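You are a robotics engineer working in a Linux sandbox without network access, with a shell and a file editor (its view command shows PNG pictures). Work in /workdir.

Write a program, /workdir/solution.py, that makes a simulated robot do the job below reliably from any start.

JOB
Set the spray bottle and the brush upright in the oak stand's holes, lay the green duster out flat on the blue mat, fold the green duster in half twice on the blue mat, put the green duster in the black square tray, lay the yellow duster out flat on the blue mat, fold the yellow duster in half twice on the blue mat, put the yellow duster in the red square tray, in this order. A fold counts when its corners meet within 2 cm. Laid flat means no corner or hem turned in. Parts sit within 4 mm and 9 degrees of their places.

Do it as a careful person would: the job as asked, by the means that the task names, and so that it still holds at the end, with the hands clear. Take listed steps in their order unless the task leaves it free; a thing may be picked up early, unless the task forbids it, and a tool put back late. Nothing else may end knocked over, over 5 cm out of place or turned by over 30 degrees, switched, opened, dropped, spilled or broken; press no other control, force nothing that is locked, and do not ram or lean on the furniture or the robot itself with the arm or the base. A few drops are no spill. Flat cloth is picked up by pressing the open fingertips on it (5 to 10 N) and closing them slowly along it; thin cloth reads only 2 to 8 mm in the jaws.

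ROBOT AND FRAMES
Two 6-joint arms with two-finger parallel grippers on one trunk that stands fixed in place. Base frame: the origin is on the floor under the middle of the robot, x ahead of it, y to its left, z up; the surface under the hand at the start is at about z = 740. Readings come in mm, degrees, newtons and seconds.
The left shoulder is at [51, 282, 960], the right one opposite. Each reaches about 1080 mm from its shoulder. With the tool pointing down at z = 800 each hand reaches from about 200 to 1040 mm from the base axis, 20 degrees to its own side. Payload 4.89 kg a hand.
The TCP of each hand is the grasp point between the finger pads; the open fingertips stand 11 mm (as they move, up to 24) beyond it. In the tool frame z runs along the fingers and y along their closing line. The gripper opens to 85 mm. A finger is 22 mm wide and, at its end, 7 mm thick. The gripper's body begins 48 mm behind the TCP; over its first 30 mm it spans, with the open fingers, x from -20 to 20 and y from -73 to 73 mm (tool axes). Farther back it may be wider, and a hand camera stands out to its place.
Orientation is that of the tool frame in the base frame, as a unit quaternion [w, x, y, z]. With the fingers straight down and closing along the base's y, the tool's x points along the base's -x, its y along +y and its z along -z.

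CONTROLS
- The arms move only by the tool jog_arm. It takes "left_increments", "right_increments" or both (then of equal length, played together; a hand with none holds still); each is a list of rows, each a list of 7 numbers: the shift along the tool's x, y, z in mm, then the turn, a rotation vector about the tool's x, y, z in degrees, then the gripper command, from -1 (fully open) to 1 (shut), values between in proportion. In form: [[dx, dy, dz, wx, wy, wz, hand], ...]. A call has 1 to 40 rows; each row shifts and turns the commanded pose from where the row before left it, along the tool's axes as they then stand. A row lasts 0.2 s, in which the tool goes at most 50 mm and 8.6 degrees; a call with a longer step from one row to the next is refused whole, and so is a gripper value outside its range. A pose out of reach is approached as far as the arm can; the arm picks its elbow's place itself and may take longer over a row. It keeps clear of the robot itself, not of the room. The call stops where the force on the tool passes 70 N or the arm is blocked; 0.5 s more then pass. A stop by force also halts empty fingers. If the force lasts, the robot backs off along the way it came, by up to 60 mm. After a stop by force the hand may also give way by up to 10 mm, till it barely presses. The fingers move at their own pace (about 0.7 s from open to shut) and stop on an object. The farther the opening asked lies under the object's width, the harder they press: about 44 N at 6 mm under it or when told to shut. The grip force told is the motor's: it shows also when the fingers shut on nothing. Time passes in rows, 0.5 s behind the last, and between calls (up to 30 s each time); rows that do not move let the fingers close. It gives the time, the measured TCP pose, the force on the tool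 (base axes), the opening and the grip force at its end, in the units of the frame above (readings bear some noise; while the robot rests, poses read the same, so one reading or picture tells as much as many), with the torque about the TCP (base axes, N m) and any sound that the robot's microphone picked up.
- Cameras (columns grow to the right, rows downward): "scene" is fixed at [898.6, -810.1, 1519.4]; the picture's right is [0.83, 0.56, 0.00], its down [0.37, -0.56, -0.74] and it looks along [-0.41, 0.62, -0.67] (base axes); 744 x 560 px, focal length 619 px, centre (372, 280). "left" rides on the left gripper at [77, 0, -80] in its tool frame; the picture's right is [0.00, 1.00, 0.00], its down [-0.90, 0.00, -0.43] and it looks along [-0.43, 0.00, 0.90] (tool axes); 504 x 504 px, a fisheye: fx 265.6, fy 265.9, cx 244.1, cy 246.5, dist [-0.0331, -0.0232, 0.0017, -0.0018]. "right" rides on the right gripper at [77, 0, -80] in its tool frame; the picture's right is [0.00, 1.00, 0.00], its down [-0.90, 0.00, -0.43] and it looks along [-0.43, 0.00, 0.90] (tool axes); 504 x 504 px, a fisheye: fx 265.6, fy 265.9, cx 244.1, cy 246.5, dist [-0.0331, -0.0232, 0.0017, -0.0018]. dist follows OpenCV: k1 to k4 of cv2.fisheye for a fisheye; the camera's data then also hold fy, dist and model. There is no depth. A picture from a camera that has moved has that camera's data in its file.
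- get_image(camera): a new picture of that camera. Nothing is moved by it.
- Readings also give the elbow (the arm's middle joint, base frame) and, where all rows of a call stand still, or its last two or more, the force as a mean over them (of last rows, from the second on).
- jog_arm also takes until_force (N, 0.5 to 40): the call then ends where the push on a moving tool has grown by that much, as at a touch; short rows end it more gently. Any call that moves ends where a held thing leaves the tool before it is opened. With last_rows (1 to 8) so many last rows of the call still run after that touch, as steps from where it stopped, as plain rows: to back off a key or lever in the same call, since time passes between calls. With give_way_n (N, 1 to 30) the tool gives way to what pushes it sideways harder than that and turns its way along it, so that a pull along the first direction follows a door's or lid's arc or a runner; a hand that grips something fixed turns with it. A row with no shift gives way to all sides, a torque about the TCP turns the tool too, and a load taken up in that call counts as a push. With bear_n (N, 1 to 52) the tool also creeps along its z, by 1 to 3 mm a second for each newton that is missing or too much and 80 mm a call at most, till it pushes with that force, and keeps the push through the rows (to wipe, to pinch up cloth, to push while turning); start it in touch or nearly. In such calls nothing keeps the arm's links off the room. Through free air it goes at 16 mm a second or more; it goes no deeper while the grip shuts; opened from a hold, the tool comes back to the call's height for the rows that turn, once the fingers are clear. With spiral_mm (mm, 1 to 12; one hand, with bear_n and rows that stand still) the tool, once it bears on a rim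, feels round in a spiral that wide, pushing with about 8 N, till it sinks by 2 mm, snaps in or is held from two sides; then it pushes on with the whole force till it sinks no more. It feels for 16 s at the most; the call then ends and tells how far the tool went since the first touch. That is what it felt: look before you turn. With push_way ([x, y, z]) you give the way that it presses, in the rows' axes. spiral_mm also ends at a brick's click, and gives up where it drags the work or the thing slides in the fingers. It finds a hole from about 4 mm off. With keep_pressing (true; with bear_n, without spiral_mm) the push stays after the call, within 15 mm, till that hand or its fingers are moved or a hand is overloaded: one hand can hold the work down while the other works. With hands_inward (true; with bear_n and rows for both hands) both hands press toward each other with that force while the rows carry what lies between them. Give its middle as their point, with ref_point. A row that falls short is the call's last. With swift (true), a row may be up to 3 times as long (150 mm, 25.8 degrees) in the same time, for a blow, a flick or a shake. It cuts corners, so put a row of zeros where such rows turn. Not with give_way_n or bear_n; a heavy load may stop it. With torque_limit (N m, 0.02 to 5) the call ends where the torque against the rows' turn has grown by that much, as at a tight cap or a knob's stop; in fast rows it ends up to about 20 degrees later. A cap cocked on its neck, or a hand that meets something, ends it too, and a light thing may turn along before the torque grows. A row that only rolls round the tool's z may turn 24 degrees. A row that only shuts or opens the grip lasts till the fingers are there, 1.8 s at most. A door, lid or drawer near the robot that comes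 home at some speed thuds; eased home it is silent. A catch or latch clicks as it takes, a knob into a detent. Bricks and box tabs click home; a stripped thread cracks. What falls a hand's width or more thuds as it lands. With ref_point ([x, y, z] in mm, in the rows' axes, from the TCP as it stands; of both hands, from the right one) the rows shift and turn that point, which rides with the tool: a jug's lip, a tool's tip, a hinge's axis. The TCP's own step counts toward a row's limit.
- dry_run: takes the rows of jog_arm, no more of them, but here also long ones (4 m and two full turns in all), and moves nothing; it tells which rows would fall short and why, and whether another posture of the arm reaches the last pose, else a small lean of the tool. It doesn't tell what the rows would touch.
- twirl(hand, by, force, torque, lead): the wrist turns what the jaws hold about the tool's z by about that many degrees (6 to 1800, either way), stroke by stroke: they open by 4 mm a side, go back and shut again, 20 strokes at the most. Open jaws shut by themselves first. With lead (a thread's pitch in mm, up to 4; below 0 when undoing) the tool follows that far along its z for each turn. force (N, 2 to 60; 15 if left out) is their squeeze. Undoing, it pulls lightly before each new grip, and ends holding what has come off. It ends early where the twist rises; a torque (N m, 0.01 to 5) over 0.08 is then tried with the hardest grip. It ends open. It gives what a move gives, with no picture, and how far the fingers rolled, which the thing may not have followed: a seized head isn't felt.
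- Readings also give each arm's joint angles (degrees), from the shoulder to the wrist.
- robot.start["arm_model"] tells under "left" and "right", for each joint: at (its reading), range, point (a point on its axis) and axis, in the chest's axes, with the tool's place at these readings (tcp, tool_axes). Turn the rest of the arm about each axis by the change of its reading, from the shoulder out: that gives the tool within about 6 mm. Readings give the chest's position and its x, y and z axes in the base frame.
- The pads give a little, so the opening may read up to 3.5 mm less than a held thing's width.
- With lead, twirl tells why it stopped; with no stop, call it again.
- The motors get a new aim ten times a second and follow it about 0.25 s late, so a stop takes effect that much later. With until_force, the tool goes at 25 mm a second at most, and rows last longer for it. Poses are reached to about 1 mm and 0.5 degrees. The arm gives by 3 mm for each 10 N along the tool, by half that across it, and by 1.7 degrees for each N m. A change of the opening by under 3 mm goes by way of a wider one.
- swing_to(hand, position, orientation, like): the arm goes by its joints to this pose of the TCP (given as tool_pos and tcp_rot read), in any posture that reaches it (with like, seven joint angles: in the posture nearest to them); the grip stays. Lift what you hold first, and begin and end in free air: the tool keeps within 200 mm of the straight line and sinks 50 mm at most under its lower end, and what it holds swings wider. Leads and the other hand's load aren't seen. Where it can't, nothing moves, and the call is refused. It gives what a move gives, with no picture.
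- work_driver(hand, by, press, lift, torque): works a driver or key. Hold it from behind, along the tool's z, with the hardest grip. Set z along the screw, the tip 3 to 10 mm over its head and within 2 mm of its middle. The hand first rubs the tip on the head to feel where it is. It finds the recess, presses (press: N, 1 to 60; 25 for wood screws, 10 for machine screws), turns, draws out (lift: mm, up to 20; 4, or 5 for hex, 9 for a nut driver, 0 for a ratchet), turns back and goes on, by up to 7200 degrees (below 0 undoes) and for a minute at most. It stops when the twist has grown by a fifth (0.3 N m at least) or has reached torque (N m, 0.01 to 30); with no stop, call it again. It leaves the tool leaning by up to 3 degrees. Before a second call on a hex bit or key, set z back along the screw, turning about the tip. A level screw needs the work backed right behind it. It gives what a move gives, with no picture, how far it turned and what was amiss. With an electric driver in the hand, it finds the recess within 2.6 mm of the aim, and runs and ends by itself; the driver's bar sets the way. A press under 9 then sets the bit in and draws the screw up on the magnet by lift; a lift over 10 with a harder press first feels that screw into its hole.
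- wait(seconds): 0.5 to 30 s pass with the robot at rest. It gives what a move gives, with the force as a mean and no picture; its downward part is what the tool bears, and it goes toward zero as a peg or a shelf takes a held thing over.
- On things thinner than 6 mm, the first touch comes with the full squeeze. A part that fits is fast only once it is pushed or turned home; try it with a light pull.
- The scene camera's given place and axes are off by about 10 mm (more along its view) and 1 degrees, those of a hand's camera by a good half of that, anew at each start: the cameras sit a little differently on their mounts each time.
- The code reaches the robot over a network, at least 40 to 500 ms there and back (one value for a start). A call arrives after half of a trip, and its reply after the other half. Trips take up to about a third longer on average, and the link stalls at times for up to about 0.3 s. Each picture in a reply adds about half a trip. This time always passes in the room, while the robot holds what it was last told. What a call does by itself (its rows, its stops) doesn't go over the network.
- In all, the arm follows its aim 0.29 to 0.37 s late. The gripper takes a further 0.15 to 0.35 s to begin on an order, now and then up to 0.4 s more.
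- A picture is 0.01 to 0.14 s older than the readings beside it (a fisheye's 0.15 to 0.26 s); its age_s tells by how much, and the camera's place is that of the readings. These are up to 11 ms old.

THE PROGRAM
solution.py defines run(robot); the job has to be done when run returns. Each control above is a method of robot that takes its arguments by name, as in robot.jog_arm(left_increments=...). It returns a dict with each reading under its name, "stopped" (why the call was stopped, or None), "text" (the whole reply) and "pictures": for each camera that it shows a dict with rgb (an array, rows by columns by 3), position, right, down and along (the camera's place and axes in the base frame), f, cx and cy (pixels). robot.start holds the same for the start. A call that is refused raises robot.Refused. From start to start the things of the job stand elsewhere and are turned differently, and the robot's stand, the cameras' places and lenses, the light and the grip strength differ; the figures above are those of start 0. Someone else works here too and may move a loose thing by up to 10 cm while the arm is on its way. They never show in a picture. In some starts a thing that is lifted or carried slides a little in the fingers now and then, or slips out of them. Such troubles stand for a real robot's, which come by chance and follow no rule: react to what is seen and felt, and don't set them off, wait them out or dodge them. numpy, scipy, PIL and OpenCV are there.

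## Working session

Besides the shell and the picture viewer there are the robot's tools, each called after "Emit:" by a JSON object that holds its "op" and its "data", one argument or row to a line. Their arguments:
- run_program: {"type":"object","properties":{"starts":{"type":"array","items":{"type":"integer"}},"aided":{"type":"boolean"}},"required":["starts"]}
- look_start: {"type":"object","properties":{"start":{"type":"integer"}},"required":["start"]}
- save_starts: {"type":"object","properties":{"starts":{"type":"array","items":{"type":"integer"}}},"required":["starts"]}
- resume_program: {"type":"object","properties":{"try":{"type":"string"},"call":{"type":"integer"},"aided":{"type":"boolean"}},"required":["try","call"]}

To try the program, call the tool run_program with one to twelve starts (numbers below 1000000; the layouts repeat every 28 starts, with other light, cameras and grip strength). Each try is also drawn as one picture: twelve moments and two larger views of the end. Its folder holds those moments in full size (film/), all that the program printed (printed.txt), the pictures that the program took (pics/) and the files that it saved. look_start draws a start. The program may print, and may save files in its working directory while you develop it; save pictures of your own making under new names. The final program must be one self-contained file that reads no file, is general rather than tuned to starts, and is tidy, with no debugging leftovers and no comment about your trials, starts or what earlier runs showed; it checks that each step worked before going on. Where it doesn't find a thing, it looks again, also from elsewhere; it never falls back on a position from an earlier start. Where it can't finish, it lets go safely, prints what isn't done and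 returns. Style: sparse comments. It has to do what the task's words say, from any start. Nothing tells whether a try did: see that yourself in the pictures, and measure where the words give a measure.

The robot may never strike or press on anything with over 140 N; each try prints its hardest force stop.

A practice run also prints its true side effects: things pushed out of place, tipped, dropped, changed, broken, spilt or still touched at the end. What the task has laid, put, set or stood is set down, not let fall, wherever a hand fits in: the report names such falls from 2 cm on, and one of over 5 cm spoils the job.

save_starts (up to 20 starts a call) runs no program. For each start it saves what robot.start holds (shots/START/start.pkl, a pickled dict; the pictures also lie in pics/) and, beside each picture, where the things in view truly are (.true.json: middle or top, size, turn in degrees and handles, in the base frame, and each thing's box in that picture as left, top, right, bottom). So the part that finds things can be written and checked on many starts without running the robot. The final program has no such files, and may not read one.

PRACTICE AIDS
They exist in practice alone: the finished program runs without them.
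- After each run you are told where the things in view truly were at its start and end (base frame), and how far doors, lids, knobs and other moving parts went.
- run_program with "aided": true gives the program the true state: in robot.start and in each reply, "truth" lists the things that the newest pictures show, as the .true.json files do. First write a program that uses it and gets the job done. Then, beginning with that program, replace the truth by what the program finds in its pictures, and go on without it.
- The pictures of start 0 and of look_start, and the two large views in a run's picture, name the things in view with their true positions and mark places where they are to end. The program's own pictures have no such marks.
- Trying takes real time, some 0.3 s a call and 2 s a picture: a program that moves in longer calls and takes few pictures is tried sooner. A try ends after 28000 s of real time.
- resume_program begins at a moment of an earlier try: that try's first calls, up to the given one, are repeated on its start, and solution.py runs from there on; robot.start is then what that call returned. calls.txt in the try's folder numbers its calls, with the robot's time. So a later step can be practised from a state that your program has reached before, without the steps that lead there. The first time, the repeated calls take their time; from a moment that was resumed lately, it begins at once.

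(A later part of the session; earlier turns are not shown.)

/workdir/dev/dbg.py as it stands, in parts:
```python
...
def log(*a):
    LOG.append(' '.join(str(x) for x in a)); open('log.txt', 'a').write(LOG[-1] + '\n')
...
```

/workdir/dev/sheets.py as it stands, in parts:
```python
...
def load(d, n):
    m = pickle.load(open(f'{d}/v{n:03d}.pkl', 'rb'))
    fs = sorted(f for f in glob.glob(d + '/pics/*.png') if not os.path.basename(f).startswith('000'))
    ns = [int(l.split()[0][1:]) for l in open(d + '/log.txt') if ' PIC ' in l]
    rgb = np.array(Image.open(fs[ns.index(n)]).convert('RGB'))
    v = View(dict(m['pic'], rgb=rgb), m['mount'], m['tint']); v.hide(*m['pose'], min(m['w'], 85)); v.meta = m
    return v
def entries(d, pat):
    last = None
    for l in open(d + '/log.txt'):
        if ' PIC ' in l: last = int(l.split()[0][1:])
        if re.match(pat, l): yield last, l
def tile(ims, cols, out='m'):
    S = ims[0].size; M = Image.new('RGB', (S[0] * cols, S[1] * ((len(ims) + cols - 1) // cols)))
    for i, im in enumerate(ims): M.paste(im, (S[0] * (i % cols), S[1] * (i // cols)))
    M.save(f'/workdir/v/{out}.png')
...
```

```bash
cd /workdir/dev && cat p5_cloth.py
```

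```text
# ------------------------------------------------------------------ dusters

def jaws(hand, along):
    """Fingers down and closing along that line, the camera on the hand's outer or near side."""
    liked = -45 * SIDE[hand]
    return down(liked + wrap(heading(along) - 90 - liked, 180))


def by_tips(t, R, width=0.0):
    """The TCP's place when the fingertips' lowest edge is at t."""
    return t - R[:, 2] * tip(width) + UP * 11 * abs(R[2, 0])


def reaching(hand, t, R, width=None, rows=1):
    """A waypoint for the fingertips, leaning outward where the arm is too short."""
    for a in range(0, 46, 2):
        Q = lean(R, unit(t[:2] - [60, 420 * SIDE[hand]]), a)
        if posture(hand, by_tips(t, Q), Q)[0] < STRETCH:
            break
    return way(by_tips(t, Q), Q, width, rows)


class Duster:
    """Lays out, folds and stows one duster."""

    def __init__(self, arms, bench, colour, tray):
        self.arms, self.bench, self.colour, self.tray = arms, bench, colour, tray
        self.place = bench.mat + [0, 330]
        self.taken = {}
        self.lead = None
        self.doubted = np.zeros(2)

    def leaning(self, hand, R, tips):
        """The least lean about the closing line that gets the fingertips to those places, and what is still amiss."""
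        def strain(p, Q):
            stretch, wrist = posture(hand, p, Q)
            wall = self.bench.mat[1] + WALL
            return max(stretch - STRETCH - 6, wrist[1] + 90 - wall, (p + Q @ LENS)[1] + 55 - wall, 0.0)

        options = [lean(R, unit(R[:2, 0]), a) for a in sorted(range(-35, 36, 5), key=abs)]
        strains = [max(strain(by_tips(t, Q), Q) for t in tips) for Q in options]
        return options[int(np.argmin(strains))], min(strains)

    def tips(self, hand):
        p, R = self.arms.pose(hand)
        return p - by_tips(np.zeros(3), R)

    def see(self, z=745.0, height=265.0, hand=None):
        arms, mat = self.arms, self.bench.mat
        tries = [(None, 0), (None, 0), (None, 70), (None, 140), (mat + [0, 250], 170), (None, 70), (mat - [0, 300], 170), (None, 70)]
        for where, extra in tries:
            x, y = self.place if where is None else where
            y = min(y, mat[1] + WALL - 230)
            eye = hand or ("left" if y > mat[1] - 180 else "right")
            for pitch in range(0, 41, 4):
                lens = at([x - (height + extra) * np.tan(np.radians(pitch + 7)), y], z + height + extra)
                R = lean(down(), toward(0), pitch)
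                if posture(eye, lens - R @ LENS, R)[0] < STRETCH:
                    break
            arms.park(*set(HANDS) - {eye})
            arms.rise([eye], 860)
            sheet = find_sheet(arms.look_from(eye, lens, 0, pitch, 85), self.colour, [x, y], 420, z)
            if sheet:
                centred, self.place = dist(sheet.middle, self.place) < 70, sheet.middle
                if sheet.whole and (centred or extra) and where is None:
                    return sheet
        raise Unfinished(f"the {self.colour} duster was not found")

    def scoop(self, sheet, edges, width=P['w'], depth=P['d'], z=746.0, tilt=0.0, force=7, least=2.2, shut=0.0, R0=None):
        """Pinches up hems, each given by a point and the way into the cloth. The inner finger stays put."""
        arms, high, low = self.arms, {}, {}
        arms.park(*set(HANDS) - set(edges))
        for h, (p, d) in edges.items():
            c = p + d * (depth - width / 2)
            R, _ = self.leaning(h, lean(jaws(h, d) if R0 is None else R0, d, tilt), [at(c, z + 45), at(c, z), at(p + d * depth, z)])
            over = by_tips(at(c, z + 60), R, width)
            high[h] = [way(at((over + arms.aim[h][0]) / 2, max(arms.aim[h][0][2] - 30, over[2] + 30)), R, width),
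                       way(over), way(rows=2)]
            low[h] = by_tips(at(c, z + 12), R, width)
        arms.move(high)
        for h, (p, d) in edges.items():
            view = arms.look(h)
            if dist(sheet.middle, self.doubted) > 6 and sheet.has_left(view, self.colour, p - d * 15, z):
                log('MOVED')
                self.doubted = sheet.middle
                return False
            close = find_sheet(view, self.colour, p, 110, z)
            shift = np.clip((close.hem(p, d)[0] - sheet.hem(p, d)[0]) @ d, -5, 5) if close else 0
            log('HEM', h, round(shift, 1))
            low[h] += at(d * shift, 0)
        arms.move({h: [way(p, rows=4), way()] for h, p in low.items()})
        arms.settle(low)
        arms.move({h: [way(rows=8)] for h in edges}, bear_n=force)
        arms.move({h: [way(arms.aim[h][0] + at(d * (width / 2 - 2), 0), width=shut, rows=6), way(rows=3)]
                   for h, (_, d) in edges.items()}, bear_n=force)
        shot(arms, edges, 'closed')
        self.taken = {h: (self.tips(h), arms.aim[h][1], -d) for h, (_, d) in edges.items()}
        log('PINCH', [arms.width(h) for h in edges])
        if min(arms.width(h) for h in edges) < least:
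            self.release({h: -d for h, (_, d) in edges.items()})
            return False
        return True

    def release(self, ways, gap=14.0, lift=70.0):
        """Opens by one finger only, the one that lies in the given direction, then lifts clear."""
        plans = {}
        for h, d in ways.items():
            t, R, width = self.tips(h) + at(d * gap / 2, 0), self.arms.aim[h][1], self.arms.width(h) + gap
            plans[h] = [reaching(h, t + at(d * on, up), R, width, rows) for on, up, rows in ((0, 0, 4), (6, 25, 3), (6, lift, 3))]
        self.arms.move(plans)
        self.taken = {}

    def recover(self):
        """After a stopped move, whichever hand still has the duster lays it down."""
        arms = self.arms
        holding = [h for h in HANDS if arms.aim[h][2] + 1 < arms.width(h) < 30 and arms.aim[h][2] < 9][:1]
        for h in set(HANDS) - set(holding):
            arms.go(h, width=max(arms.width(h), 30), rows=3)
            arms.park(h)
        for h in holding:
            if h in self.taken:
                (t, R, outward), now = self.taken[h], self.tips(h)
                top = at((t + now) / 2, max(now[2], t[2] + min(dist(t, now) / 2, 100)))
                arms.move({h: [reaching(h, top, R), reaching(h, t + UP * 8, R)]}, step=20)
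                self.release({h: outward})
            else:
                self.trail(h)

    # laying out

    def near_corners(self, sheet):
        right, left = sheet.near
        along = unit(left - right)
        return {"left": sheet.hem(left - along * 22, -perp(along)), "right": sheet.hem(right + along * 22, -perp(along))}

    def out_of_reach(self, edges):
        return max(self.leaning(h, jaws(h, d), [at(p, 790), at(p + d * 26, 746)])[1] for h, (p, d) in edges.items()) > 0

    def draw_near(self, sheet):
        """The left hand draws the duster by its near hem to where both hands reach it."""
        mat, (right, left) = self.bench.mat, sheet.near
        hem, inward = (right + left) / 2, -perp(unit(left - right))
        if not self.scoop(sheet, {"left": sheet.hem(hem, inward)}):
            return
        start, R, _ = self.taken.pop("left")
        goal = np.array([mat[0] - 165, hem[1] - min(0.3 * (hem[0] - mat[0] + 190), max(hem[1] - mat[1] - 290, 0))])
        marks = [start + at(-inward * 20, 15), at(goal + [25, 0], 765), at(goal, 753)]
        self.place = goal + [110, 0]
        self.arms.move({"left": [way(by_tips(t, Q), Q) for t, Q in zip(marks, (R, down(-90), down(-90)))]}, step=20)
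        self.release({"left": toward(180)})

    def spread(self, sheet, edges):
        """Lifts the duster by two corners till it hangs, and lays it away from the robot onto the mat."""
        arms, mat = self.arms, self.bench.mat
        if not self.scoop(sheet, edges):
            return
        t, R = ({h: self.taken[h][i] for h in HANDS} for i in (0, 1))
        half, edge = dist(t["left"], t["right"]) / 2 - 1, mat[0] - self.bench.half[0]
        hem = np.array([np.clip(600, edge + 14, edge + 45), mat[1] - np.clip(mat[1] / 4, -18, 18)])
        sway = unit(hem - (t["left"] + t["right"])[:2] / 2)[1]

        def over_mat(h, dx, z):
            return reaching(h, at(hem + [dx, SIDE[h] * half - P['side'] * max(dx - 10, 0) / 214], z), down(-90 * SIDE[h]))

        arms.move({h: [way(by_tips(t[h] + [2, -SIDE[h], 40], R[h]), rows=4)] for h in HANDS})
        self.taken, self.place = {}, hem + [125, 0]
        arms.move({h: [way(by_tips(t[h] + [30, sway * dy - SIDE[h], dz], R[h])) for dy, dz in ((60, 150), (140, 250))]
                   + [over_mat(h, -75, 990), way(rows=4)] for h in HANDS}, step=25)
        arms.move({h: [over_mat(h, dx, z) for dx, z in ((-55, 964), (10, 941), (125, 848), (193, 780), (224, 754))]
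                   + [way(rows=2)] for h in HANDS}, step=15)
        self.release({h: toward(0) for h in HANDS})

    def trail(self, hand):
        """Lets the duster hang from one hand and trails it across the mat, so that a corner comes last."""
        arms, d = self.arms, unit([1, SIDE[hand]])
        start = self.bench.mat + [25 - self.bench.half[0], -125 * SIDE[hand]]
        R, t = jaws(hand, d), self.tips(hand)
        self.taken, self.place, self.lead = {}, start + d * 180, start + d * 340
        arms.move({hand: [reaching(hand, at(t, max(t[2], 900)), arms.aim[hand][1]), reaching(hand, at((t[:2] + start) / 2, 1060), R),
                          reaching(hand, at(start - d * 60, 1110), R), way(rows=5)]}, step=30)
        marks = ((-40, 1070), (40, 1020), (200, 870), (300, 780), (335, 756))
        arms.move({hand: [reaching(hand, at(start + d * s, z), R) for s, z in marks] + [way(rows=2)]}, step=20)
        self.release({hand: d})

    def shake_out(self, sheet):
        p, d = sheet.point(sheet.rim.mean(0) if self.lead is None else self.lead)
        hand = min(HANDS, key=lambda h: posture(h, at(p, 770), down())[0])
        self.lead = None
        if self.scoop(sheet, {hand: (p, d)}, 44, 34, 750, force=8):
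            self.trail(hand)
        else:
            self.lead = p

    def is_flat(self, sheet):
        return sheet.sides.min() > 246 and sheet.dent < 12.5 and sheet.blunt < 25 and sheet.area > 63500

    def is_placed(self, sheet):
        offsets = sheet.corners - self.bench.mat
        return (box_distance(offsets, *self.bench.half).max() < -3 and abs(sheet.yaw) < 10
                and sheet.corners[:, 0].max() < max(925, self.bench.mat[0] + 80))

    def lay_flat(self):
        spreads = 0
        for _ in range(P.get("tries", 6)):
            sheet = self.see()
            note("sheet", self.colour, sheet)
            if self.is_flat(sheet) and self.is_placed(sheet) and (-10 < sheet.shear < 2 or spreads > 3):
                return sheet
            edges = self.near_corners(sheet)
            try:
                if not (232 < dist(*sheet.near) < 275 and sheet.area > 41000) or spreads > 2 + 3 * self.is_flat(sheet):
                    spreads = 0
                    self.shake_out(sheet)
                    continue
                spreads, self.lead = spreads + 1, None
                if self.out_of_reach(edges):
                    self.draw_near(sheet)
                else:
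                    self.spread(sheet, edges)
            except Blocked as e:
                log('BLOCKED', e)
                self.recover()
        raise Unfinished(f"the {self.colour} duster does not lie flat")

    # folding

    def crease(self, hand, corner, onward, outward):
        """How far the lower hem has slid beside a hand that holds the upper one, and the crease's distance from it."""
        sheet = find_sheet(self.arms.look(hand), self.colour, corner - onward * 60, 130, 746)
        if not sheet:
            return 0.0, np.inf
        ahead, inside = (sheet.rim - corner) @ onward, (corner - sheet.rim) @ outward
        hem, back = ahead[(inside < 22) & (abs(ahead) < 40)], ahead[(abs(inside - 20) < 8) & (ahead < -85)]
        if not (len(hem) and len(back)):
            return 0.0, np.inf
        return np.percentile(hem, 95), np.percentile(hem, 95) - np.median(back)

    def carry_over(self, folds, onward, height, span, gain, tol, tilt):
        """Carries the pinched hems over, anew till the crease is in the middle; each hand has an end, a corner and a side."""
        arms = self.arms

        def reached(h, t, R):
            for a in range(0, 46, 2):
                Q = lean(R, unit(t[:2] - [60, 420 * SIDE[h]]), a)
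                if posture(h, by_tips(t, Q), Q)[0] < STRETCH + 4:
                    break
            return by_tips(t, Q), Q

        def arc(h, angles):
            start, R, _ = self.taken[h]
            start, end = start + at(onward * slid[h], 0), folds[h][0] + at(onward * (slid[h] - P['k2'] * extra), 0)
            return [way(*reached(h, start + (end - start) * (1 - np.cos(a)) / 2 + UP * (height - extra) * np.sin(a),
                                 R @ turn(rotvec(R.T @ jaws(h, onward)) * min(1, a / 2)))) for a in np.radians(angles)]

        slid, extra, first = dict.fromkeys(folds, 0.0), 0.0, 12
        for attempt in range(5):
            arms.move({h: arc(h, np.arange(first, 181, 12)) + [way(rows=2)] for h in folds})
            slides, lengths = zip(*[self.crease(h, corner, onward, outward) for h, (_, corner, outward) in folds.items()])
            miss = span - np.mean(lengths)
            log('CREASE', f'e{extra:.1f}', np.round(slides).astype(int), np.round(span - np.array(lengths), 1))
            lost = abs(miss) > 13 or np.ptp(lengths) > 13
            if not lost and abs(miss) < tol + attempt / 2:
                break
            if lost or attempt == 4:
                arms.move({h: arc(h, np.arange(168, 0, -12)) + arc(h, [4]) for h in folds})
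                self.release({h: -onward for h in folds})
                return
            arms.move({h: arc(h, np.arange(168, 59, -12)) for h in folds})
            slid, extra, first = dict(zip(folds, slides)), extra + miss * gain / (1 + attempt / 2), 60
        plans, gap = {}, P['gap']
        for h in folds:
            end = self.tips(h)
            for a in np.arange(tilt, -1, -2.0):
                R = lean(jaws(h, onward), -onward, a)
                if posture(h, by_tips(end, R), R)[0] < STRETCH + 4:
                    break
            t = end + at(onward * gap / 2, gap * np.sin(np.radians(a)) / 2 + 3)
            plans[h] = [way(*reached(h, end, R), rows=4)] + [way(*reached(h, t + at(onward * on, up), R), arms.width(h) + gap, rows)
                                                             for on, up, rows in ((0, 0, 5), (15, 25, 3), (15, 70, 2))] + [way(rows=1)]
        arms.move(plans)
        for h in folds:
            arms.look(h); log('SHOT', 'out2', h)
        self.taken = {}

    def fold_first(self, sheet):
        c = sheet.corners
        far, near = unit(c[2] - c[1]), unit(c[3] - c[0])
        edges = {"left": sheet.hem(c[2] - far * P['in1'], perp(far)), "right": sheet.hem(c[1] + far * P['in1'], perp(far))}
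        if not self.scoop(sheet, edges, P['w1'], P['d1']):
            return
        half = dist(self.tips("left"), self.tips("right")) / 2
        middle = (c[0] + c[3]) / 2 - near * min(P['bias'], 7 - sheet.shear)
        short = {h: P['short1'] + SIDE[h] * P['skew1'] + (self.tips(h)[:2] - c[1]) @ perp(far) for h in HANDS}
        folds = {h: (at(middle + near * SIDE[h] * half - perp(near) * short[h], 762), corner, near * SIDE[h])
                 for h, corner in zip(HANDS, (c[3], c[0]))}
        self.carry_over(folds, perp(near), P['arc1'], P['span1'], P['gain1'], P['tol1'], P['tilt1'])
        self.place = (c[0] + c[3]) / 2 - perp(near) * 62

    def fold_second(self, sheet):
        c = sheet.corners
        along = unit(c[1] - c[2])
        edges = {"left": sheet.hem(c[3] + perp(along) * P['in2'], along)}
        if not self.scoop(sheet, edges, P['w2'], P['d2'], 750, P['t2'], P['f2'], P['least2'], P['shut2']):
            return
        t = self.tips("left")[:2]
        end = t + along * (2 * (sheet.centre - t) @ along - P['short2']) - perp(along) * P['pull2']
        self.carry_over({"left": (at(end, P['z2']), c[0], -perp(along))}, along, P['arc2'], P['span2'], P['gain2'], P['tol2'], P['tilt2'])
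        self.place = sheet.centre + along * 62

    # stowing

    def find_tray(self):
        for view in self.bench.survey():
            tray = find_tray(view, self.tray, self.bench.mat + [0, -350], 400)
            if tray:
                tray = find_tray(self.arms.look_from("right", at(tray[0] - [25, 0], 1000)), self.tray, tray[0], 220)
            if tray:
                return tray
        raise Unfinished(f"the {self.tray} tray was not found")

    def stow(self, sheet, tray):
        arms, c = self.arms, sheet.corners
        c = np.roll(c, P['edge'], 0)
        spine, end = (c[2] + c[3]) / 2, (c[0] + c[1]) / 2
        along, length = unit(end - spine), dist(end, spine)
        flip = 180 * (P['edge'] == 2)
        if not self.scoop(sheet, {"right": sheet.hem(spine, along)}, P['w3'], P['d3'], 758, P['t3'], P['f3'], 8, P['shut3'], down(heading(along) + 90 + flip)):
            return tray
        t, R, _ = self.taken["right"]
        plan = [way(by_tips(t + at(along * d, z), R)) for d, z in ((10, 40), (50, 130))]
        for _ in range(3):
            out = toward(tray[1] - 90 + flip)
            goal = tray[0] - out * (length / 2 - P['d3'] + P['back3'])
            marks = [at(goal + out * d, z) for d, z in P['lay3']]
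            R, _ = self.leaning("right", down(tray[1]), marks)
            arms.move({"right": plan + [way(by_tips(marks[0], R), R), way(rows=2)]}, step=15)
            seen, plan = find_tray(arms.look("right"), self.tray, tray[0], 260, self.colour), []
            log('TRAY', tray, seen)
            if not seen or dist(seen[0], tray[0]) < 10:
                break
            tray = seen
        self.taken, self.place = {}, tray[0]
        arms.move({"right": [way(by_tips(m, Q), Q) for m, Q in zip(marks[1:], [R, R] + [lean(R, out, P['lean3'])] * 3)] + [way(rows=2)]}, step=15)
        if P['press3']:
            arms.go("right", rows=6, bear_n=P['press3'])
        self.release({"right": -out}, P['gap3'], 100)
        return tray

    def sweep(self, R, widths, force):
        """Opens or shuts the right hand slowly, its fingertips bearing on the cloth."""
        arms = self.arms
        arms.go("right", rows=8, bear_n=force)
        base = arms.aim["right"][0] + R[:, 2] * tip(arms.width("right"))
        arms.move({"right": [way(base - R[:, 2] * tip(w), width=w) for w in widths] + [way(rows=3)]}, bear_n=force)

    def ridge(self, sheet, goal, yaw, across, wide, force):
        arms = self.arms
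        R, p = down(sheet.yaw + across), sheet.centre
        arms.park("left")
        arms.move({"right": [way(by_tips(at(p, 830), R, wide), R, wide), way(by_tips(at(p, 775), R, wide), rows=3), way()]})
        self.sweep(R, np.arange(wide, -1, -4), force)
        log('PINCH', arms.width("right"), arms.pose("right")[0][2])
        Q = down(yaw + across)
        arms.move({"right": [way(by_tips(at(p, 830), R), rows=5), way(by_tips(at(goal, 830), Q), Q), way(rows=2)]}, step=25)
        arms.move({"right": [way(by_tips(at(goal, 768), Q), rows=5)]})
        self.sweep(Q, np.arange(arms.width("right"), wide, 4), P['f4'])
        arms.go("right", arms.aim["right"][0] + UP * 90, rows=5)
        self.place = goal
```

View /workdir/start0/pics/000_scene.png

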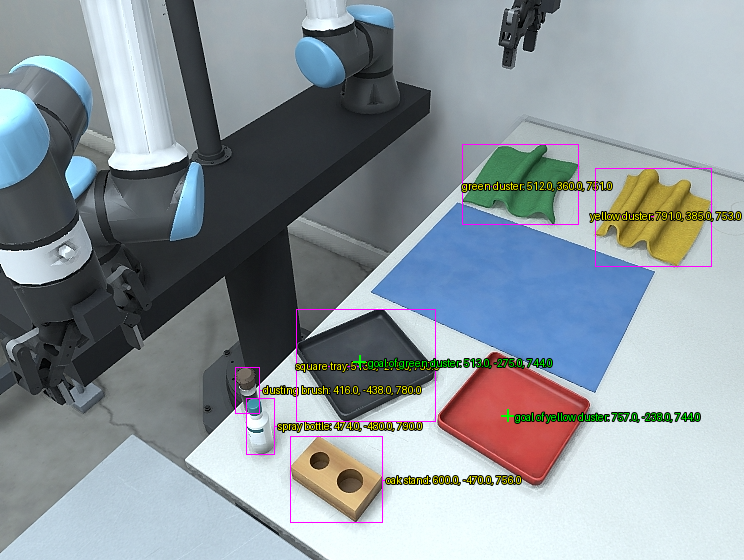

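```bash
cd /workdir/dev && cat cl.sh top.py sheets.py shots.py cor.py; cat m_items.py; ls ../runs | tail -20; ls ../runs/026_start10 ../runs/026_start10/film; ls ../shots
```

```text
for d in /workdir/runs/$1; do echo "== ${d##*_start}"; grep -hE "^(CREASE|NOTE|PINCH|HEM|MOVED|BLOCKED|FAIL)" $d/log.txt | sed -E 's/NOTE sheet (.).* area ([0-9]+)[0-9]{3} .*shear (\S*).*/\1\2s\3/; s/ c \[\[.*sides//; s/size.*area ([0-9]+)[0-9]{2}/A\1/; s/dent.*//; s/CREASE //; s/HEM (.)[a-z]* /h/; s/PINCH /p/; s/NOTE //; s/ (green|yellow)//; s/\.([] ])/\1/g; s/([0-9]{3})\.[0-9]/\1/g; s/  +/ /g; s/\[ /[/g; s/ \]/]/g; s/, /,/' | grep -vE "${2:-^h}" | tr '\n' '|' | sed -E 's/\|(stow [^|]*)\|/ \1\n/g'; done
from sheets import *
import json
ims = []; S = 200; reach = 40
for d in sorted(glob.glob('/workdir/runs/' + sys.argv[1])):
    for n, l in entries(d, 'TOP'):
        m = np.array(json.loads(l[l.index('[['):])); v = load(d, n); c = m[0] + ([12, 12] if len(m) > 1 else [0, 0])
        ch = Chart(v, c, reach, 756, 2 * reach / S); rgb = ch.rgb[:S, :S]
        g = rgb.sum(2); cl = coloured(rgb, 'green') | coloured(rgb, 'yellow'); ref = np.median(g[cl]) if cl.any() else 1
        k = np.clip(1 + 2.2 * (g / ref - 1), 0.05, 1.6) * ref / (g + 1e-6)
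        rgb = np.where(cl[..., None], rgb * k[..., None] * 1.35 / ref, rgb)
        im = Image.fromarray(np.uint8(np.clip(rgb, 0, 1) ** .8 * 255).transpose(1, 0, 2)[::-1, ::-1].copy()); D = ImageDraw.Draw(im)
        px = lambda p: (S / 2 - (p[1] - c[1]) * S / 2 / reach, S / 2 - (p[0] - c[0]) * S / 2 / reach)
        for p, col in zip(m[1:], ('red', 'cyan')):
            x, y = px(p); D.ellipse((x - 2, y - 2, x + 2, y + 2), fill=col)
        for i in range(0, S, 25): D.line((i, S - 4, i, S), fill='black'); D.line((0, i, 4, i), fill='black')
        D.text((6, 2), d.split('_')[-1][5:] + ' ' + l[4:l.index('[[')], fill=(255, 0, 255)); ims.append(im)
tile(ims, int(sys.argv[2]))
import sys, glob, pickle, os, re
from PIL import Image, ImageDraw
exec(open('/workdir/dev/p1_base.py').read() + open('/workdir/dev/p2_vision.py').read())
def load(d, n):
    m = pickle.load(open(f'{d}/v{n:03d}.pkl', 'rb'))
    fs = sorted(f for f in glob.glob(d + '/pics/*.png') if not os.path.basename(f).startswith('000'))
    ns = [int(l.split()[0][1:]) for l in open(d + '/log.txt') if ' PIC ' in l]
    rgb = np.array(Image.open(fs[ns.index(n)]).convert('RGB'))
    v = View(dict(m['pic'], rgb=rgb), m['mount'], m['tint']); v.hide(*m['pose'], min(m['w'], 85)); v.meta = m
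    return v
def entries(d, pat):
    last = None
    for l in open(d + '/log.txt'):
        if ' PIC ' in l: last = int(l.split()[0][1:])
        if re.match(pat, l): yield last, l
def tile(ims, cols, out='m'):
    S = ims[0].size; M = Image.new('RGB', (S[0] * cols, S[1] * ((len(ims) + cols - 1) // cols)))
    for i, im in enumerate(ims): M.paste(im, (S[0] * (i % cols), S[1] * (i // cols)))
    M.save(f'/workdir/v/{out}.png')
if __name__ == '__main__':
    # sheets.py runs pattern reach z cols [size]
    ims = []; reach, z, cols = map(int, sys.argv[3:6]); S = int(sys.argv[6]) if len(sys.argv) > 6 else 310
    for d in sorted(glob.glob('/workdir/runs/' + sys.argv[1])):
        for n, l in entries(d, sys.argv[2]):
            v = load(d, n)
            if l.startswith('PEEK'):
                xy = np.array([float(x) for x in re.findall(r'\[(.*?)\]', l)[0].split()]); u = v.pixel(at(xy, 755)).astype(int)
                im = Image.fromarray(np.uint8(np.clip(v.rgb * 330, 0, 255))).crop((u[0] - reach, u[1] - reach, u[0] + reach, u[1] + reach)).resize((S, S), Image.LANCZOS)
            else:
                c = np.array(eval(re.search(r' c (\[\[.*?\]\])', l).group(1))).mean(0)
                ch = Chart(v, c, reach, z, 2 * reach / S); im = Image.fromarray(np.uint8(np.clip(ch.rgb * 300, 0, 255))[:S, :S].transpose(1, 0, 2)[::-1, ::-1].copy())
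            ImageDraw.Draw(im).text((3, 3), f'{d.split("_")[-1]} #{n} ' + ' '.join(l.split()[1:3]), fill=(255, 0, 255)); ims.append(im)
    tile(ims, cols)
from sheets import *
ims = []; cols = int(sys.argv[3]); S = int(sys.argv[4]); box = tuple(map(int, sys.argv[5].split(',')))
for d in sorted(glob.glob('/workdir/runs/' + sys.argv[1])):
  for h in HANDS:
    for n, l in entries(d, sys.argv[2]):
        v = load(d, n)
        if v.meta['hand'] != h: continue
        im = Image.fromarray(np.uint8(np.clip(v.rgb * 1.15, 0, 1) ** .8 * 255)).crop(box).resize((S, S * (box[3] - box[1]) // (box[2] - box[0])), Image.LANCZOS)
        ImageDraw.Draw(im).text((3, 3), f'{d.split("_")[-1]} #{n} ' + ' '.join(l.split()[1:3]), fill=(255, 0, 255)); ims.append(im)
tile(ims, cols)
from sheets import *
ims = []; S = 200; reach = 50
for d in sorted(glob.glob('/workdir/runs/' + sys.argv[1])):
  for h in HANDS:
    c = None
    for n, l in entries(d, 'NOTE sheet|' + sys.argv[2]):
        if l.startswith('NOTE'): c = np.array(eval(re.search(r' c (\[\[.*?\]\])', l).group(1))); continue
        v = load(d, n)
        if v.meta['hand'] != h: continue
        m = c[3 if h == 'left' else 0]; cc = m + [15, -15 * SIDE[h]]
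        ch = Chart(v, cc, reach, 746, 2 * reach / S); rgb = ch.rgb[:S, :S]
        g = rgb.sum(2); cl = coloured(rgb, 'green') | coloured(rgb, 'yellow'); ref = np.median(g[cl]) if cl.any() else 1
        k = np.clip(1 + 1.6 * (g / ref - 1), 0.1, 1.6) * ref / (g + 1e-6)
        rgb = np.where(cl[..., None], rgb * k[..., None] * 1.35 / ref, rgb)
        im = Image.fromarray(np.uint8(np.clip(rgb, 0, 1) ** .8 * 255).transpose(1, 0, 2)[::-1, ::-1].copy()); D = ImageDraw.Draw(im)
        px = lambda p: (S / 2 - (p[1] - cc[1]) * S / 2 / reach, S / 2 - (p[0] - cc[0]) * S / 2 / reach)
        x, y = px(m); D.ellipse((x - 2, y - 2, x + 2, y + 2), fill='red')
        for i in range(0, S, 20): D.line((i, S - 4, i, S), fill='black'); D.line((0, i, 4, i), fill='black')
        D.text((6, 2), d.split('_')[-1][5:] + f' #{n} ' + ' '.join(l.split()[1:3]), fill=(255, 0, 255)); ims.append(im)
tile(ims, int(sys.argv[3]))
def run(robot):
    arms = Arms(Spy(robot))
    bench = Bench(arms)
    log('mat', bench.mat, tr('blue mat'), arms.mount)
    s = Seating(arms, bench); done = []
    for name in ITEMS:
        try:
            s.seat(name, done); print(name, 'ok', arms.state['t'])
        except (Unfinished, Blocked) as e:
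            print('FAIL', e); break
        done.append(name)
        log(name, s.stand, tr('oak stand'), tr('spray bottle'), tr('dusting brush'))
    arms.park(*HANDS)
021_start6
021_start7
022_start10
022_start7
023_start13
023_start23
023_start3
023_start6
024_start10
024_start16
024_start19
024_start23
024_start6
024_start7
025_start10
025_start19
025_start6
026_start10
026_start19
026_start7
../runs/026_start10:
calls.txt
err.txt
film
film.png
log.txt
pics
printed.txt
solution.py
v003.pkl
v005.pkl
v007.pkl
v009.pkl
v012.pkl
v014.pkl
v016.pkl
v019.pkl
v021.pkl
v023.pkl
v024.pkl
v039.pkl
v041.pkl
v042.pkl
v048.pkl
v049.pkl
v051.pkl
v052.pkl
v056.pkl
v058.pkl
v064.pkl
v066.pkl
v070.pkl
v072.pkl
v074.pkl
v076.pkl
v078.pkl
v084.pkl
v089.pkl
v091.pkl
v101.pkl
v103.pkl
v105.pkl
v114.pkl
v118.pkl
v120.pkl
v130.pkl
v132.pkl
v134.pkl
v143.pkl
v145.pkl
v147.pkl
v152.pkl
v154.pkl
v156.pkl
v158.pkl
v160.pkl
v162.pkl
v164.pkl
v166.pkl

../runs/026_start10/film:
00_0s.png
01_22s.png
02_47s.png
03_66s.png
04_90s.png
05_108s.png
06_138s.png
07_169s.png
08_207s.png
09_247s.png
10_308s.png
11_346s.png
0
1
10
11
12
13
14
15
16
17
18
19
2
20
21
22
23
24
25
26
27
3
4
5
6
7
8
9
```

```bash
cd /workdir && python3 -c "
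import pickle
m=pickle.load(open('runs/026_start10/v166.pkl','rb'))
for k,v in m['truth'].items(): print(k,v)
"; cat runs/025_start6/printed.txt | tail -20; sh dev/cl.sh '025*'
```

```text
oak stand {'name': 'oak stand', 'centre': [687.0, -433.0, 756.0], 'size': [110.0, 60.0, 32.0], 'yaw': -69.0, 'tilt': 0, 'foot_top_z': [740.0, 772.0]}
spray bottle {'name': 'spray bottle', 'centre': [936.0, -482.0, 790.0], 'size': [32.0, 32.0, 100.0], 'yaw': -53.0, 'tilt': 0, 'foot_top_z': [740.0, 840.0]}
dusting brush {'name': 'dusting brush', 'centre': [867.0, -495.0, 780.0], 'size': [29.0, 29.0, 81.0], 'yaw': 107.0, 'tilt': 0, 'foot_top_z': [740.0, 821.0]}
green duster {'name': 'green duster', 'centre': [438.0, -185.0, 19.0], 'corners': [[528.0, -225.0, 5.0], [494.0, -139.0, 4.0], [329.0, -146.0, 6.0], [363.0, -243.0, 7.0]], 'top_z': 66.0}
blue mat {'name': 'blue mat', 'top': [785.0, 45.0, 742.0], 'size': [336.0, 416.0], 'yaw': -90.0}
duster tray black {'name': 'duster tray black', 'top': [654.0, -236.0, 744.0], 'size': [164.0, 164.0], 'yaw': -93.0}
yellow duster {'name': 'yellow duster', 'centre': [937.0, 402.0, 753.0], 'corners': [[1040.0, 282.0, 744.0], [1010.0, 536.0, 744.0], [831.0, 519.0, 744.0], [877.0, 271.0, 743.0]], 'top_z': 778.0}
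duster tray red {'name': 'duster tray red', 'top': [863.0, -284.0, 744.0], 'size': [164.0, 164.0], 'yaw': -78.0}
square tray {'name': 'square tray', 'centre': [863.0, -284.0, 750.0], 'size': [170.0, 170.0, 20.0], 'yaw': -78.0, 'tilt': 0, 'foot_top_z': [740.0, 760.0]}
== 10
g49s-2|p[4.4,6.4]|g66s-1|p[6.2,2.6]|e0.0 [-6 0] [1.9 -3.3]|fold1 [123 268 130 256] A330 |p[6.5]|e0.0 [2] [-2.6]|fold2 [126 137 130 132] A173 |p17.8 779 stow [130 127 127 123] A164 
p19.0 779 stow [131 125 128 133] A168 
p22.2 778 stow [118 90.3 141 88] A132 
y45s-13|p[4.4]|y61s-1|p[3.9,7.4]|y65s-4|p[4.1,6.3]|e0.0 [-3 -1] [3.8 12.5]|e8.1 [-1 -2] [-2.2 12.4]|fold1 [245 245 249 250] A630 |y65s-3|p[6.5,6.9]|e0.0 [-3 0] [2.7 3.7]|e3.2 [-2 1] [1.3 1.6]|fold1 [120 266 127 257] A322 |p[8.1]|e0.0 [-9] [0.4]|fold2 [128 132 132 129] A171 |p19.5 778 stow [125 126 127 122] A164 
p17.6 779 stow [130 125 124 126] A162 
p24.3 776 stow [129 99.8 129 118] A155 
== 19
g48s-1|p[5.1,5.9]|g65s-1|p[4.0,5.2]|e0.0 [-5 -8] [0.7 -1.1]|fold1 [122 267 129 257] A329 |p[9.8]|e0.0 [-2] [0.1]|fold2 [131 135 133 132] A175 |p19.3 779 stow [130 131 132 131] A171 
p19.3 779 stow [130 130 132 132] A171 
p19.5 779 stow [109 124 116 122] A158 
y45s-10|MOVED|y45s-10|p[3.9,6.0]|y56s2|p[4.5,3.4]|y65s4|p[4.6,5.5]|y65s-5|p[5.3,4.7]|e0.0 [-5 -2] [4.3 3.7]|e4.0 [-3 -2] [0.4 1.7]|fold1 [125 271 128 256] A327 |p[10.5]|e0.0 [-3] [1.5]|fold2 [129 137 129 131] A175 |p57.2 774 stow [129 133 130 132] A173 
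p18.9 779 stow [127 131 127 131] A168 
p19.6 779 stow [106 117 102 131] A146 
== 6
g49s-3|p[6.3,6.3]|g66s-3|p[4.7,4.9]|e0.0 [-7 -5] [4.9 -1.5]|fold1 [125 267 129 253] A329 |p[7.7]|e0.0 [0] [6.5]|e3.9 [-1] [-1]|fold2 [131 130 131 132] A172 |p20.2 780 stow [131 125 127 130] A168 
p20.1 779 stow [129 118 123 134] A163 
p20.7 779 stow [118 86.3 141 88.1] A121 
y46s-8|MOVED|y45s-9|p[3.7,7.4]|y55s7|p[3.9,3.5]|y65s2|p[6.5,3.2]|y65s-7|p[4.0,6.0]|y66s3|p[4.7,3.7]|e0.0 [-4 -1] [-0.2 -2.8]|fold1 [125 270 128 255] A334 |p[6.9]|e0.0 [-5] [-1.1]|fold2 [125 132 127 129] A170 |p18.6 778 stow [125 130 118 133] A168 
p19.7 779 stow [123 129 118 132] A166 
p20.0 780 stow [117 93.7 132 79.5] A119 
```

```bash
cd /workdir/dev && python3 -c "
from sheets import *
for d in sorted(glob.glob('/workdir/runs/024*')):
    for n,l in entries(d,'NOTE (fold|stow)'):
        m=pickle.load(open(f'{d}/v{n:03d}.pkl','rb'))
        print(d[-8:], l.split()[1:3], m['truth'][l.split()[2]+' duster'])
" | head -14; cat ../runs/024_start6/printed.txt; head -c 1500 ../runs/024_start6/calls.txt
```

```text
_start10 ['fold1', 'green'] {'name': 'green duster', 'centre': [660.0, 38.0, 749.0], 'corners': [[724.0, -90.0, 748.0], [719.0, 172.0, 745.0], [602.0, 169.0, 747.0], [601.0, -98.0, 748.0]], 'top_z': 760.0}
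_start10 ['fold2', 'green'] {'name': 'green duster', 'centre': [658.0, -36.0, 754.0], 'corners': [[719.0, -109.0, 763.0], [722.0, 28.0, 755.0], [592.0, 28.0, 760.0], [597.0, -108.0, 755.0]], 'top_z': 771.0}
_start10 ['fold2', 'green'] {'name': 'green duster', 'centre': [658.0, -36.0, 754.0], 'corners': [[719.0, -109.0, 763.0], [722.0, 28.0, 755.0], [592.0, 28.0, 760.0], [597.0, -108.0, 755.0]], 'top_z': 771.0}
_start10 ['stow', 'green'] {'name': 'green duster', 'centre': [652.0, -240.0, 757.0], 'corners': [[719.0, -189.0, 765.0], [598.0, -168.0, 765.0], [585.0, -302.0, 759.0], [701.0, -313.0, 779.0]], 'top_z': 781.0}
_start10 ['fold1', 'yellow'] {'name': 'yellow duster', 'centre': [654.0, 43.0, 749.0], 'corners': [[714.0, -87.0, 754.0], [719.0, 174.0, 759.0], [601.0, 173.0, 745.0], [587.0, -91.0, 754.0]], 'top_z': 760.0}
_start10 ['fold2', 'yellow'] {'name': 'yellow duster', 'centre': [650.0, -32.0, 755.0], 'corners': [[717.0, 27.0, 753.0], [586.0, 33.0, 760.0], [586.0, -102.0, 755.0], [711.0, -106.0, 766.0]], 'top_z': 777.0}
_start10 ['fold2', 'yellow'] {'name': 'yellow duster', 'centre': [650.0, -32.0, 755.0], 'corners': [[717.0, 27.0, 753.0], [586.0, 33.0, 760.0], [586.0, -102.0, 755.0], [711.0, -106.0, 766.0]], 'top_z': 777.0}
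_start10 ['stow', 'yellow'] {'name': 'yellow duster', 'centre': [862.0, -285.0, 759.0], 'corners': [[923.0, -351.0, 777.0], [913.0, -223.0, 753.0], [797.0, -230.0, 761.0], [806.0, -356.0, 753.0]], 'top_z': 783.0}
_start16 ['fold1', 'green'] {'name': 'green duster', 'centre': [582.0, 40.0, 749.0], 'corners': [[643.0, -89.0, 753.0], [644.0, 172.0, 758.0], [525.0, 170.0, 747.0], [517.0, -94.0, 751.0]], 'top_z': 761.0}
_start16 ['fold2', 'green'] {'name': 'green duster', 'centre': [581.0, -30.0, 755.0], 'corners': [[643.0, -102.0, 768.0], [648.0, 28.0, 754.0], [517.0, 34.0, 760.0], [520.0, -99.0, 759.0]], 'top_z': 776.0}
_start16 ['fold2', 'green'] {'name': 'green duster', 'centre': [581.0, -30.0, 755.0], 'corners': [[643.0, -102.0, 768.0], [648.0, 28.0, 754.0], [517.0, 34.0, 760.0], [520.0, -99.0, 759.0]], 'top_z': 776.0}
_start16 ['stow', 'green'] {'name': 'green duster', 'centre': [576.0, -246.0, 759.0], 'corners': [[640.0, -308.0, 777.0], [626.0, -181.0, 767.0], [510.0, -193.0, 760.0], [514.0, -312.0, 750.0]], 'top_z': 784.0}
_start16 ['fold1', 'yellow'] {'name': 'yellow duster', 'centre': [578.0, 40.0, 749.0], 'corners': [[639.0, -89.0, 748.0], [639.0, 173.0, 759.0], [520.0, 171.0, 745.0], [517.0, -94.0, 752.0]], 'top_z': 760.0}
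_start16 ['fold2', 'yellow'] {'name': 'yellow duster', 'centre': [576.0, -27.0, 755.0], 'corners': [[640.0, 32.0, 753.0], [509.0, 39.0, 756.0], [513.0, -89.0, 758.0], [637.0, -96.0, 771.0]], 'top_z': 780.0}
1 2.4 s jog_arm
2 4.5 s jog_arm
3 4.6 s get_image
4 6.6 s jog_arm
5 6.7 s get_image
6 10.2 s jog_arm
7 10.3 s get_image
8 15.6 s jog_arm
9 15.7 s get_image
10 18.4 s jog_arm
11 21.9 s jog_arm
12 22.0 s get_image
13 25.5 s jog_arm
14 25.6 s get_image
15 30.9 s jog_arm
16 31.0 s get_image
17 36.3 s jog_arm
18 38.8 s jog_arm
19 38.9 s get_image
20 41.3 s jog_arm
21 41.4 s get_image
22 47.5 s jog_arm
23 47.5 s get_image
24 47.8 s get_image
25 49.7 s jog_arm
26 50.9 s jog_arm
27 53.2 s jog_arm
28 55.7 s jog_arm
29 57.3 s jog_arm
30 63.2 s jog_arm
31 70.0 s jog_arm
32 72.7 s jog_arm
33 73.7 s jog_arm
34 77.0 s jog_arm
35 77.9 s jog_arm
36 81.3 s jog_arm
37 81.4 s get_image
38 83.3 s jog_arm
39 83.5 s get_image
40 85.7 s jog_arm
41 85.8 s get_image
42 91.3 s jog_arm
43 91.4 s get_image
44 91.7 s get_image
45 93.6 s jog_arm
46 94.7 s jog_arm
47 95.9 s jog_arm
48 97.0 s jog_arm
49 99.4 s jog_arm
50 101.9 s jog_arm
51 106.1 s jog_arm
52 106.2 s get_image
53 106.5 s get_image
54 109.4 s jog_arm
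55 112.8 s jog_arm
56 112.9 s get_image
57 113.2 s get_image
58 116.1 s jog_arm
59 119.5 s jog_arm
60 119.6 s get_image
61 119.8 s get_image
62 122.8 s jog_arm
63 126.2 s jog_arm
64 126.3 s get_image
65 126.5 s get_image
66 130.4 s jog_arm
67 130.6 s get_image
68 130.8 s get_image
69 131.8 s jog_arm
70 134.7 s jog_arm
71 138.3 s jog_arm
72 138.4 s get_image
73 141.0 s jog_arm
74 141.1 s get_image
75 143.0 s jog_arm
76 144.2 s jog_arm
77 146.5 s jog_arm
78 149.0 s jog_arm
79 153.2 s jog_arm
80 153Exception ignored on flushing sys.stdout:
BrokenPipeError: [Errno 32] Broken pipe
```

```bash
cd /workdir/runs && ls -d *_start4 *_start11; for d in $(grep -l "def seat" */solution.py | xargs -n1 dirname | grep -E "start(4|11)$"); do if grep -q "pick:" $d/log.txt 2>/dev/null; then echo == $d; grep -E "pick|insert|seat|SOUND" $d/log.txt | sed -E 's/<seat:[0-9]+//' | cut -c1-170 | head -42; fi; done
```

```text
012_start11
012_start4
013_start11
013_start4
014_start4
015_start11
015_start4
017_start4
020_start4
== 012_start11
#17 t=33.8 rise:444<survey:488<find:542  | r [638.8, 28.8, 923.5] F[0.7, 0.4, 0.4] w85.4  
#18 t=37.0 look_from:433<survey:490<find:542  | r [631.5, -384.9, 1050.7] F[0.8, 0.1, 0.2] w85.4  
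#19 PIC right look_from:434<survey:490<find:542
#20 t=40.1 look_from:433<pick:568  | r [615.9, -426.9, 906.2] F[-0.3, 0.8, -0.2] w85.4  
#21 PIC right look_from:434<pick:568
#22 t=42.5 pick:577  | r [558.9, -428.7, 877.8] F[-0.7, -0.7, -0.6] w54.3  
#23 PIC right pick:578
#24 t=46.3 pick:582 {'until_force': 5} | r [558.2, -427.5, 808.3] F[0.2, -0.2, 0.3] w54.3  
#25 t=47.5 settle:418<pick:584  | r [558.8, -429.9, 807.4] F[-0.8, 0.6, 0.3] w54.3  
#26 t=48.7 settle:418<pick:584  | r [559.5, -429.0, 807.4] F[-0.2, -0.6, 0.2] w54.3  
#27 t=52.3 pick:585  | r [558.9, -428.5, 807.5] F[1.0, -0.4, 0.2] w31.7  
#28 t=58.3 insert:610  | r [740.5, -499.9, 849.2] F[-1.0, 0.2, 0.6] w18.4  
#29 PIC right insert:613
#30 t=60.1 settle:418<insert:618  | r [739.5, -498.1, 849.2] F[0.9, 0.1, 0.0] w18.4  
#31 t=61.2 insert:619 {'until_force': 5} | r [739.8, -498.1, 849.1] F[0.2, 0.1, 0.1] w18.4 stopped in row 2 (right hand): the force on the tool changed by as much as was 
#32 t=82.0 insert:622 {'bear_n': 10, 'spiral_mm': 6, 'push_way': [0.0, 0.0, 1.0]} | r [733.6, -500.5, 798.2] F[-0.8, 0.3, 1.3] w18.8 stopped in row 4 (right hand): it san
#33 t=84.3 insert:623  | r [733.8, -500.8, 798.2] F[0.9, -0.3, 0.4] w46.2  
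#34 t=85.3 seat:640  | r [733.8, -500.8, 798.2] F[-0.2, 1.1, -0.1] w46.2  
#35 t=86.5 rise:444  | r [733.9, -500.8, 879.5] F[-0.6, 0.3, -0.1] w46.2  
#36 t=88.1 seat:642  | r [733.9, -500.7, 879.6] F[1.3, -0.1, 0.0] w85.0  
#37 t=89.7 look_from:433<seated:627  | r [746.6, -498.7, 909.6] F[0.7, 0.4, 0.0] w85.0  
#38 PIC right look_from:434<seated:627
#39 t=91.3 rise:444<survey:488<find:542  | r [746.7, -498.7, 909.5] F[-0.2, -0.5, -0.3] w85.0  
#40 t=93.5 look_from:433<survey:490<find:542  | r [630.7, -386.5, 1050.7] F[0.1, 0.2, 0.0] w85.0  
#41 PIC right look_from:434<survey:490<find:542
#42 t=96.4 look_from:433<survey:490<find:542  | r [762.6, -436.4, 1019.2] F[0.6, -0.3, -0.2] w85.0  
#43 PIC right look_from:434<survey:490<find:542
#44 t=99.1 look_from:433<survey:490<find:542  | r [613.0, -256.5, 1018.8] F[-0.3, 0.3, 0.7] w85.0  
#45 PIC right look_from:434<survey:490<find:542
#46 t=102.0 look_from:433<survey:490<find:542  | r [562.8, -517.0, 999.0] F[0.1, 0.6, -0.3] w85.0  
#47 PIC right look_from:434<survey:490<find:542
#48 t=105.3 look_from:433<survey:490<find:542  | r [800.4, -234.3, 978.8] F[0.5, -0.3, 0.2] w85.0  
#49 PIC right look_from:434<survey:490<find:542
== 012_start4
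#17 t=33.6 rise:444<survey:488<find:542  | r [642.5, -24.6, 923.1] F[-0.8, -0.5, -0.2] w85.6  
#18 t=36.6 look_from:433<survey:490<find:542  | r [630.3, -435.3, 1049.1] F[0.1, 0.0, 0.1] w85.6  
#19 PIC right look_from:434<survey:490<find:542
#20 t=40.3 look_from:433<pick:568  | r [864.9, -507.1, 904.3] F[0.5, 0.2, 0.1] w85.6  
#21 PIC right look_from:434<pick:568
#22 t=42.7 pick:577  | r [809.7, -505.5, 874.8] F[-0.3, 0.2, 0.9] w54.4  
#23 PIC right pick:578
#24 t=46.6 pick:582 {'until_force': 5} | r [809.1, -504.6, 805.1] F[0.2, -0.7, 0.6] w54.4  
#25 t=47.9 settle:418<pick:584  | r [809.4, -505.6, 805.4] F[-0.3, 0.1, 0.9] w54.4  
#26 t=51.7 pick:585  | r [809.4, -505.6, 805.5] F[0.3, 0.1, 0.2] w31.5  
#27 t=57.0 insert:610  | r [570.9, -529.1, 850.6] F[1.2, -1.0, -0.7] w31.5  
#28 PIC right insert:613
#29 t=61.9 insert:610  | r [527.8, -512.1, 850.6] F[0.5, -0.7, -1.7] w31.5  
#30 PIC right insert:613
#31 t=68.0 insert:610  | r [489.7, -483.4, 850.8] F[0.4, -1.2, 0.3] w31.5  
#32 PIC right insert:613
#33 t=70.3 settle:418<insert:618  | r [471.2, -442.7, 850.1] F[0.8, 0.3, -1.0] w31.5  
#34 t=71.5 settle:418<insert:618  | r [471.3, -442.8, 850.2] F[0.2, -0.7, -0.4] w31.5  
#35 t=72.7 settle:418<insert:618  | r [470.7, -441.4, 850.3] F[-0.6, -0.9, 0.2] w31.5  
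#36 t=74.0 settle:418<insert:618  | r [470.8, -441.6, 850.7] F[0.2, 0.5, -0.7] w31.5  
#37 t=76.2 insert:619 {'until_force': 5} | r [471.0, -442.4, 822.8] F[-0.6, 0.2, 0.7] w31.5 stopped in row 8 (right hand): the force on the tool changed by as much as was
#38 t=78.3 insert:623  | r [470.9, -442.4, 822.8] F[0.2, 0.5, -0.2] w45.5  
#39 t=79.3 seat:640  | r [470.9, -442.4, 822.8] F[-0.8, -0.8, -1.4] w45.5  
#40 t=80.5 rise:444  | r [470.4, -442.2, 880.2] F[0.6, 0.4, 0.6] w45.5  
#41 t=82.2 seat:642  | r [470.5, -442.3, 880.1] F[0.4, 0.6, -0.5] w85.2  
#42 t=85.2 look_from:433<seated:627  | r [477.9, -441.9, 909.2] F[0.5, 0.8, -0.7] w85.2  
#43 PIC right look_from:434<seated:627
#44 t=86.9 rise:444<survey:488<find:542  | r [477.9, -441.9, 909.1] F[0.3, 0.3, 0.0] w85.2  
#45 t=89.1 look_from:433<survey:490<find:542  | r [631.3, -435.2, 1049.3] F[0.2, 0.5, 0.1] w85.2  
#46 PIC right look_from:434<survey:490<find:542
#47 t=92.3 look_from:433<pick:568  | r [527.4, -442.5, 905.9] F[0.0, -0.4, -0.5] w85.2  
#48 PIC right look_from:434<pick:568
#49 t=94.9 pick:577  | r [470.3, -443.0, 875.9] F[-0.4, -1.1, -0.3] w54.1  
#50 PIC right pick:578
#51 t=98.9 pick:582 {'until_force': 5} | r [469.6, -443.4, 806.0] F[0.7, 0.6, 0.2] w54.1  
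#52 t=100.1 settle:418<pick:584  | r [471.2, -444.5, 805.9] F[-0.1, 0.0, 0.4] w54.1  
#53 t=101.3 settle:418<pick:584  | r [470.8, -443.2, 806.0] F[-0.7, -0.3, 0.6] w54.1  
#54 t=102.5 settle:418<pick:584  | r [470.4, -444.0, 806.0] F[0.0, -0.1, 0.6] w54.1  
#55 t=105.8 pick:585  | r [470.4, -444.0, 806.1] F[-0.3, 0.5, -0.7] w31.9  
#56 t=110.8 insert:610  | r [463.4, -394.8, 849.9] F[-0.4, -0.6, 0.1] w31.9  
#57 PIC right insert:613
#58 t=112.8 settle:418<insert:618  | r [463.8, -398.7, 849.9] F[0.9, 0.5, -0.1] w31.9  
```

```bash
cd /workdir/dev && cat > held.py <<'E'
from sheets import *
ims=[]
for spec in sys.argv[2:]:
    d,n=spec.split(':'); d='/workdir/runs/'+d; 
    ns=[int(l.split()[0][1:]) for l in open(d+'/log.txt') if ' PIC ' in l and n in l] if not n.isdigit() else [int(n)]
    for k in ns:
        v=load(d,k); im=Image.fromarray(np.uint8(np.clip(v.rgb,0,1)*255)).crop((94,130,394,430))
        ImageDraw.Draw(im).text((3,3),f'{d[-7:]} #{k} w{v.meta["w"]}',fill=(255,0,255)); ims.append(im)
tile(ims,int(sys.argv[1]))
E
ls -d ../runs/01[12]_*; python3 held.py 4 012_start4:insert 012_start11:insert 012_start1:insert
```

```text
../runs/011_start13
../runs/011_start2
../runs/012_start10
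../runs/012_start11
../runs/012_start4
../runs/012_start5
../runs/012_start6
../runs/012_start7
../runs/012_start8
../runs/012_start9Traceback (most recent call last):
  File "/workdir/dev/held.py", line 5, in <module>
    ns=[int(l.split()[0][1:]) for l in open(d+'/log.txt') if ' PIC ' in l and n in l] if not n.isdigit() else [int(n)]
                                       ~~~~^^^^^^^^^^^^^^
FileNotFoundError: [Errno 2] No such file or directory: '/workdir/runs/012_start1/log.txt'
```

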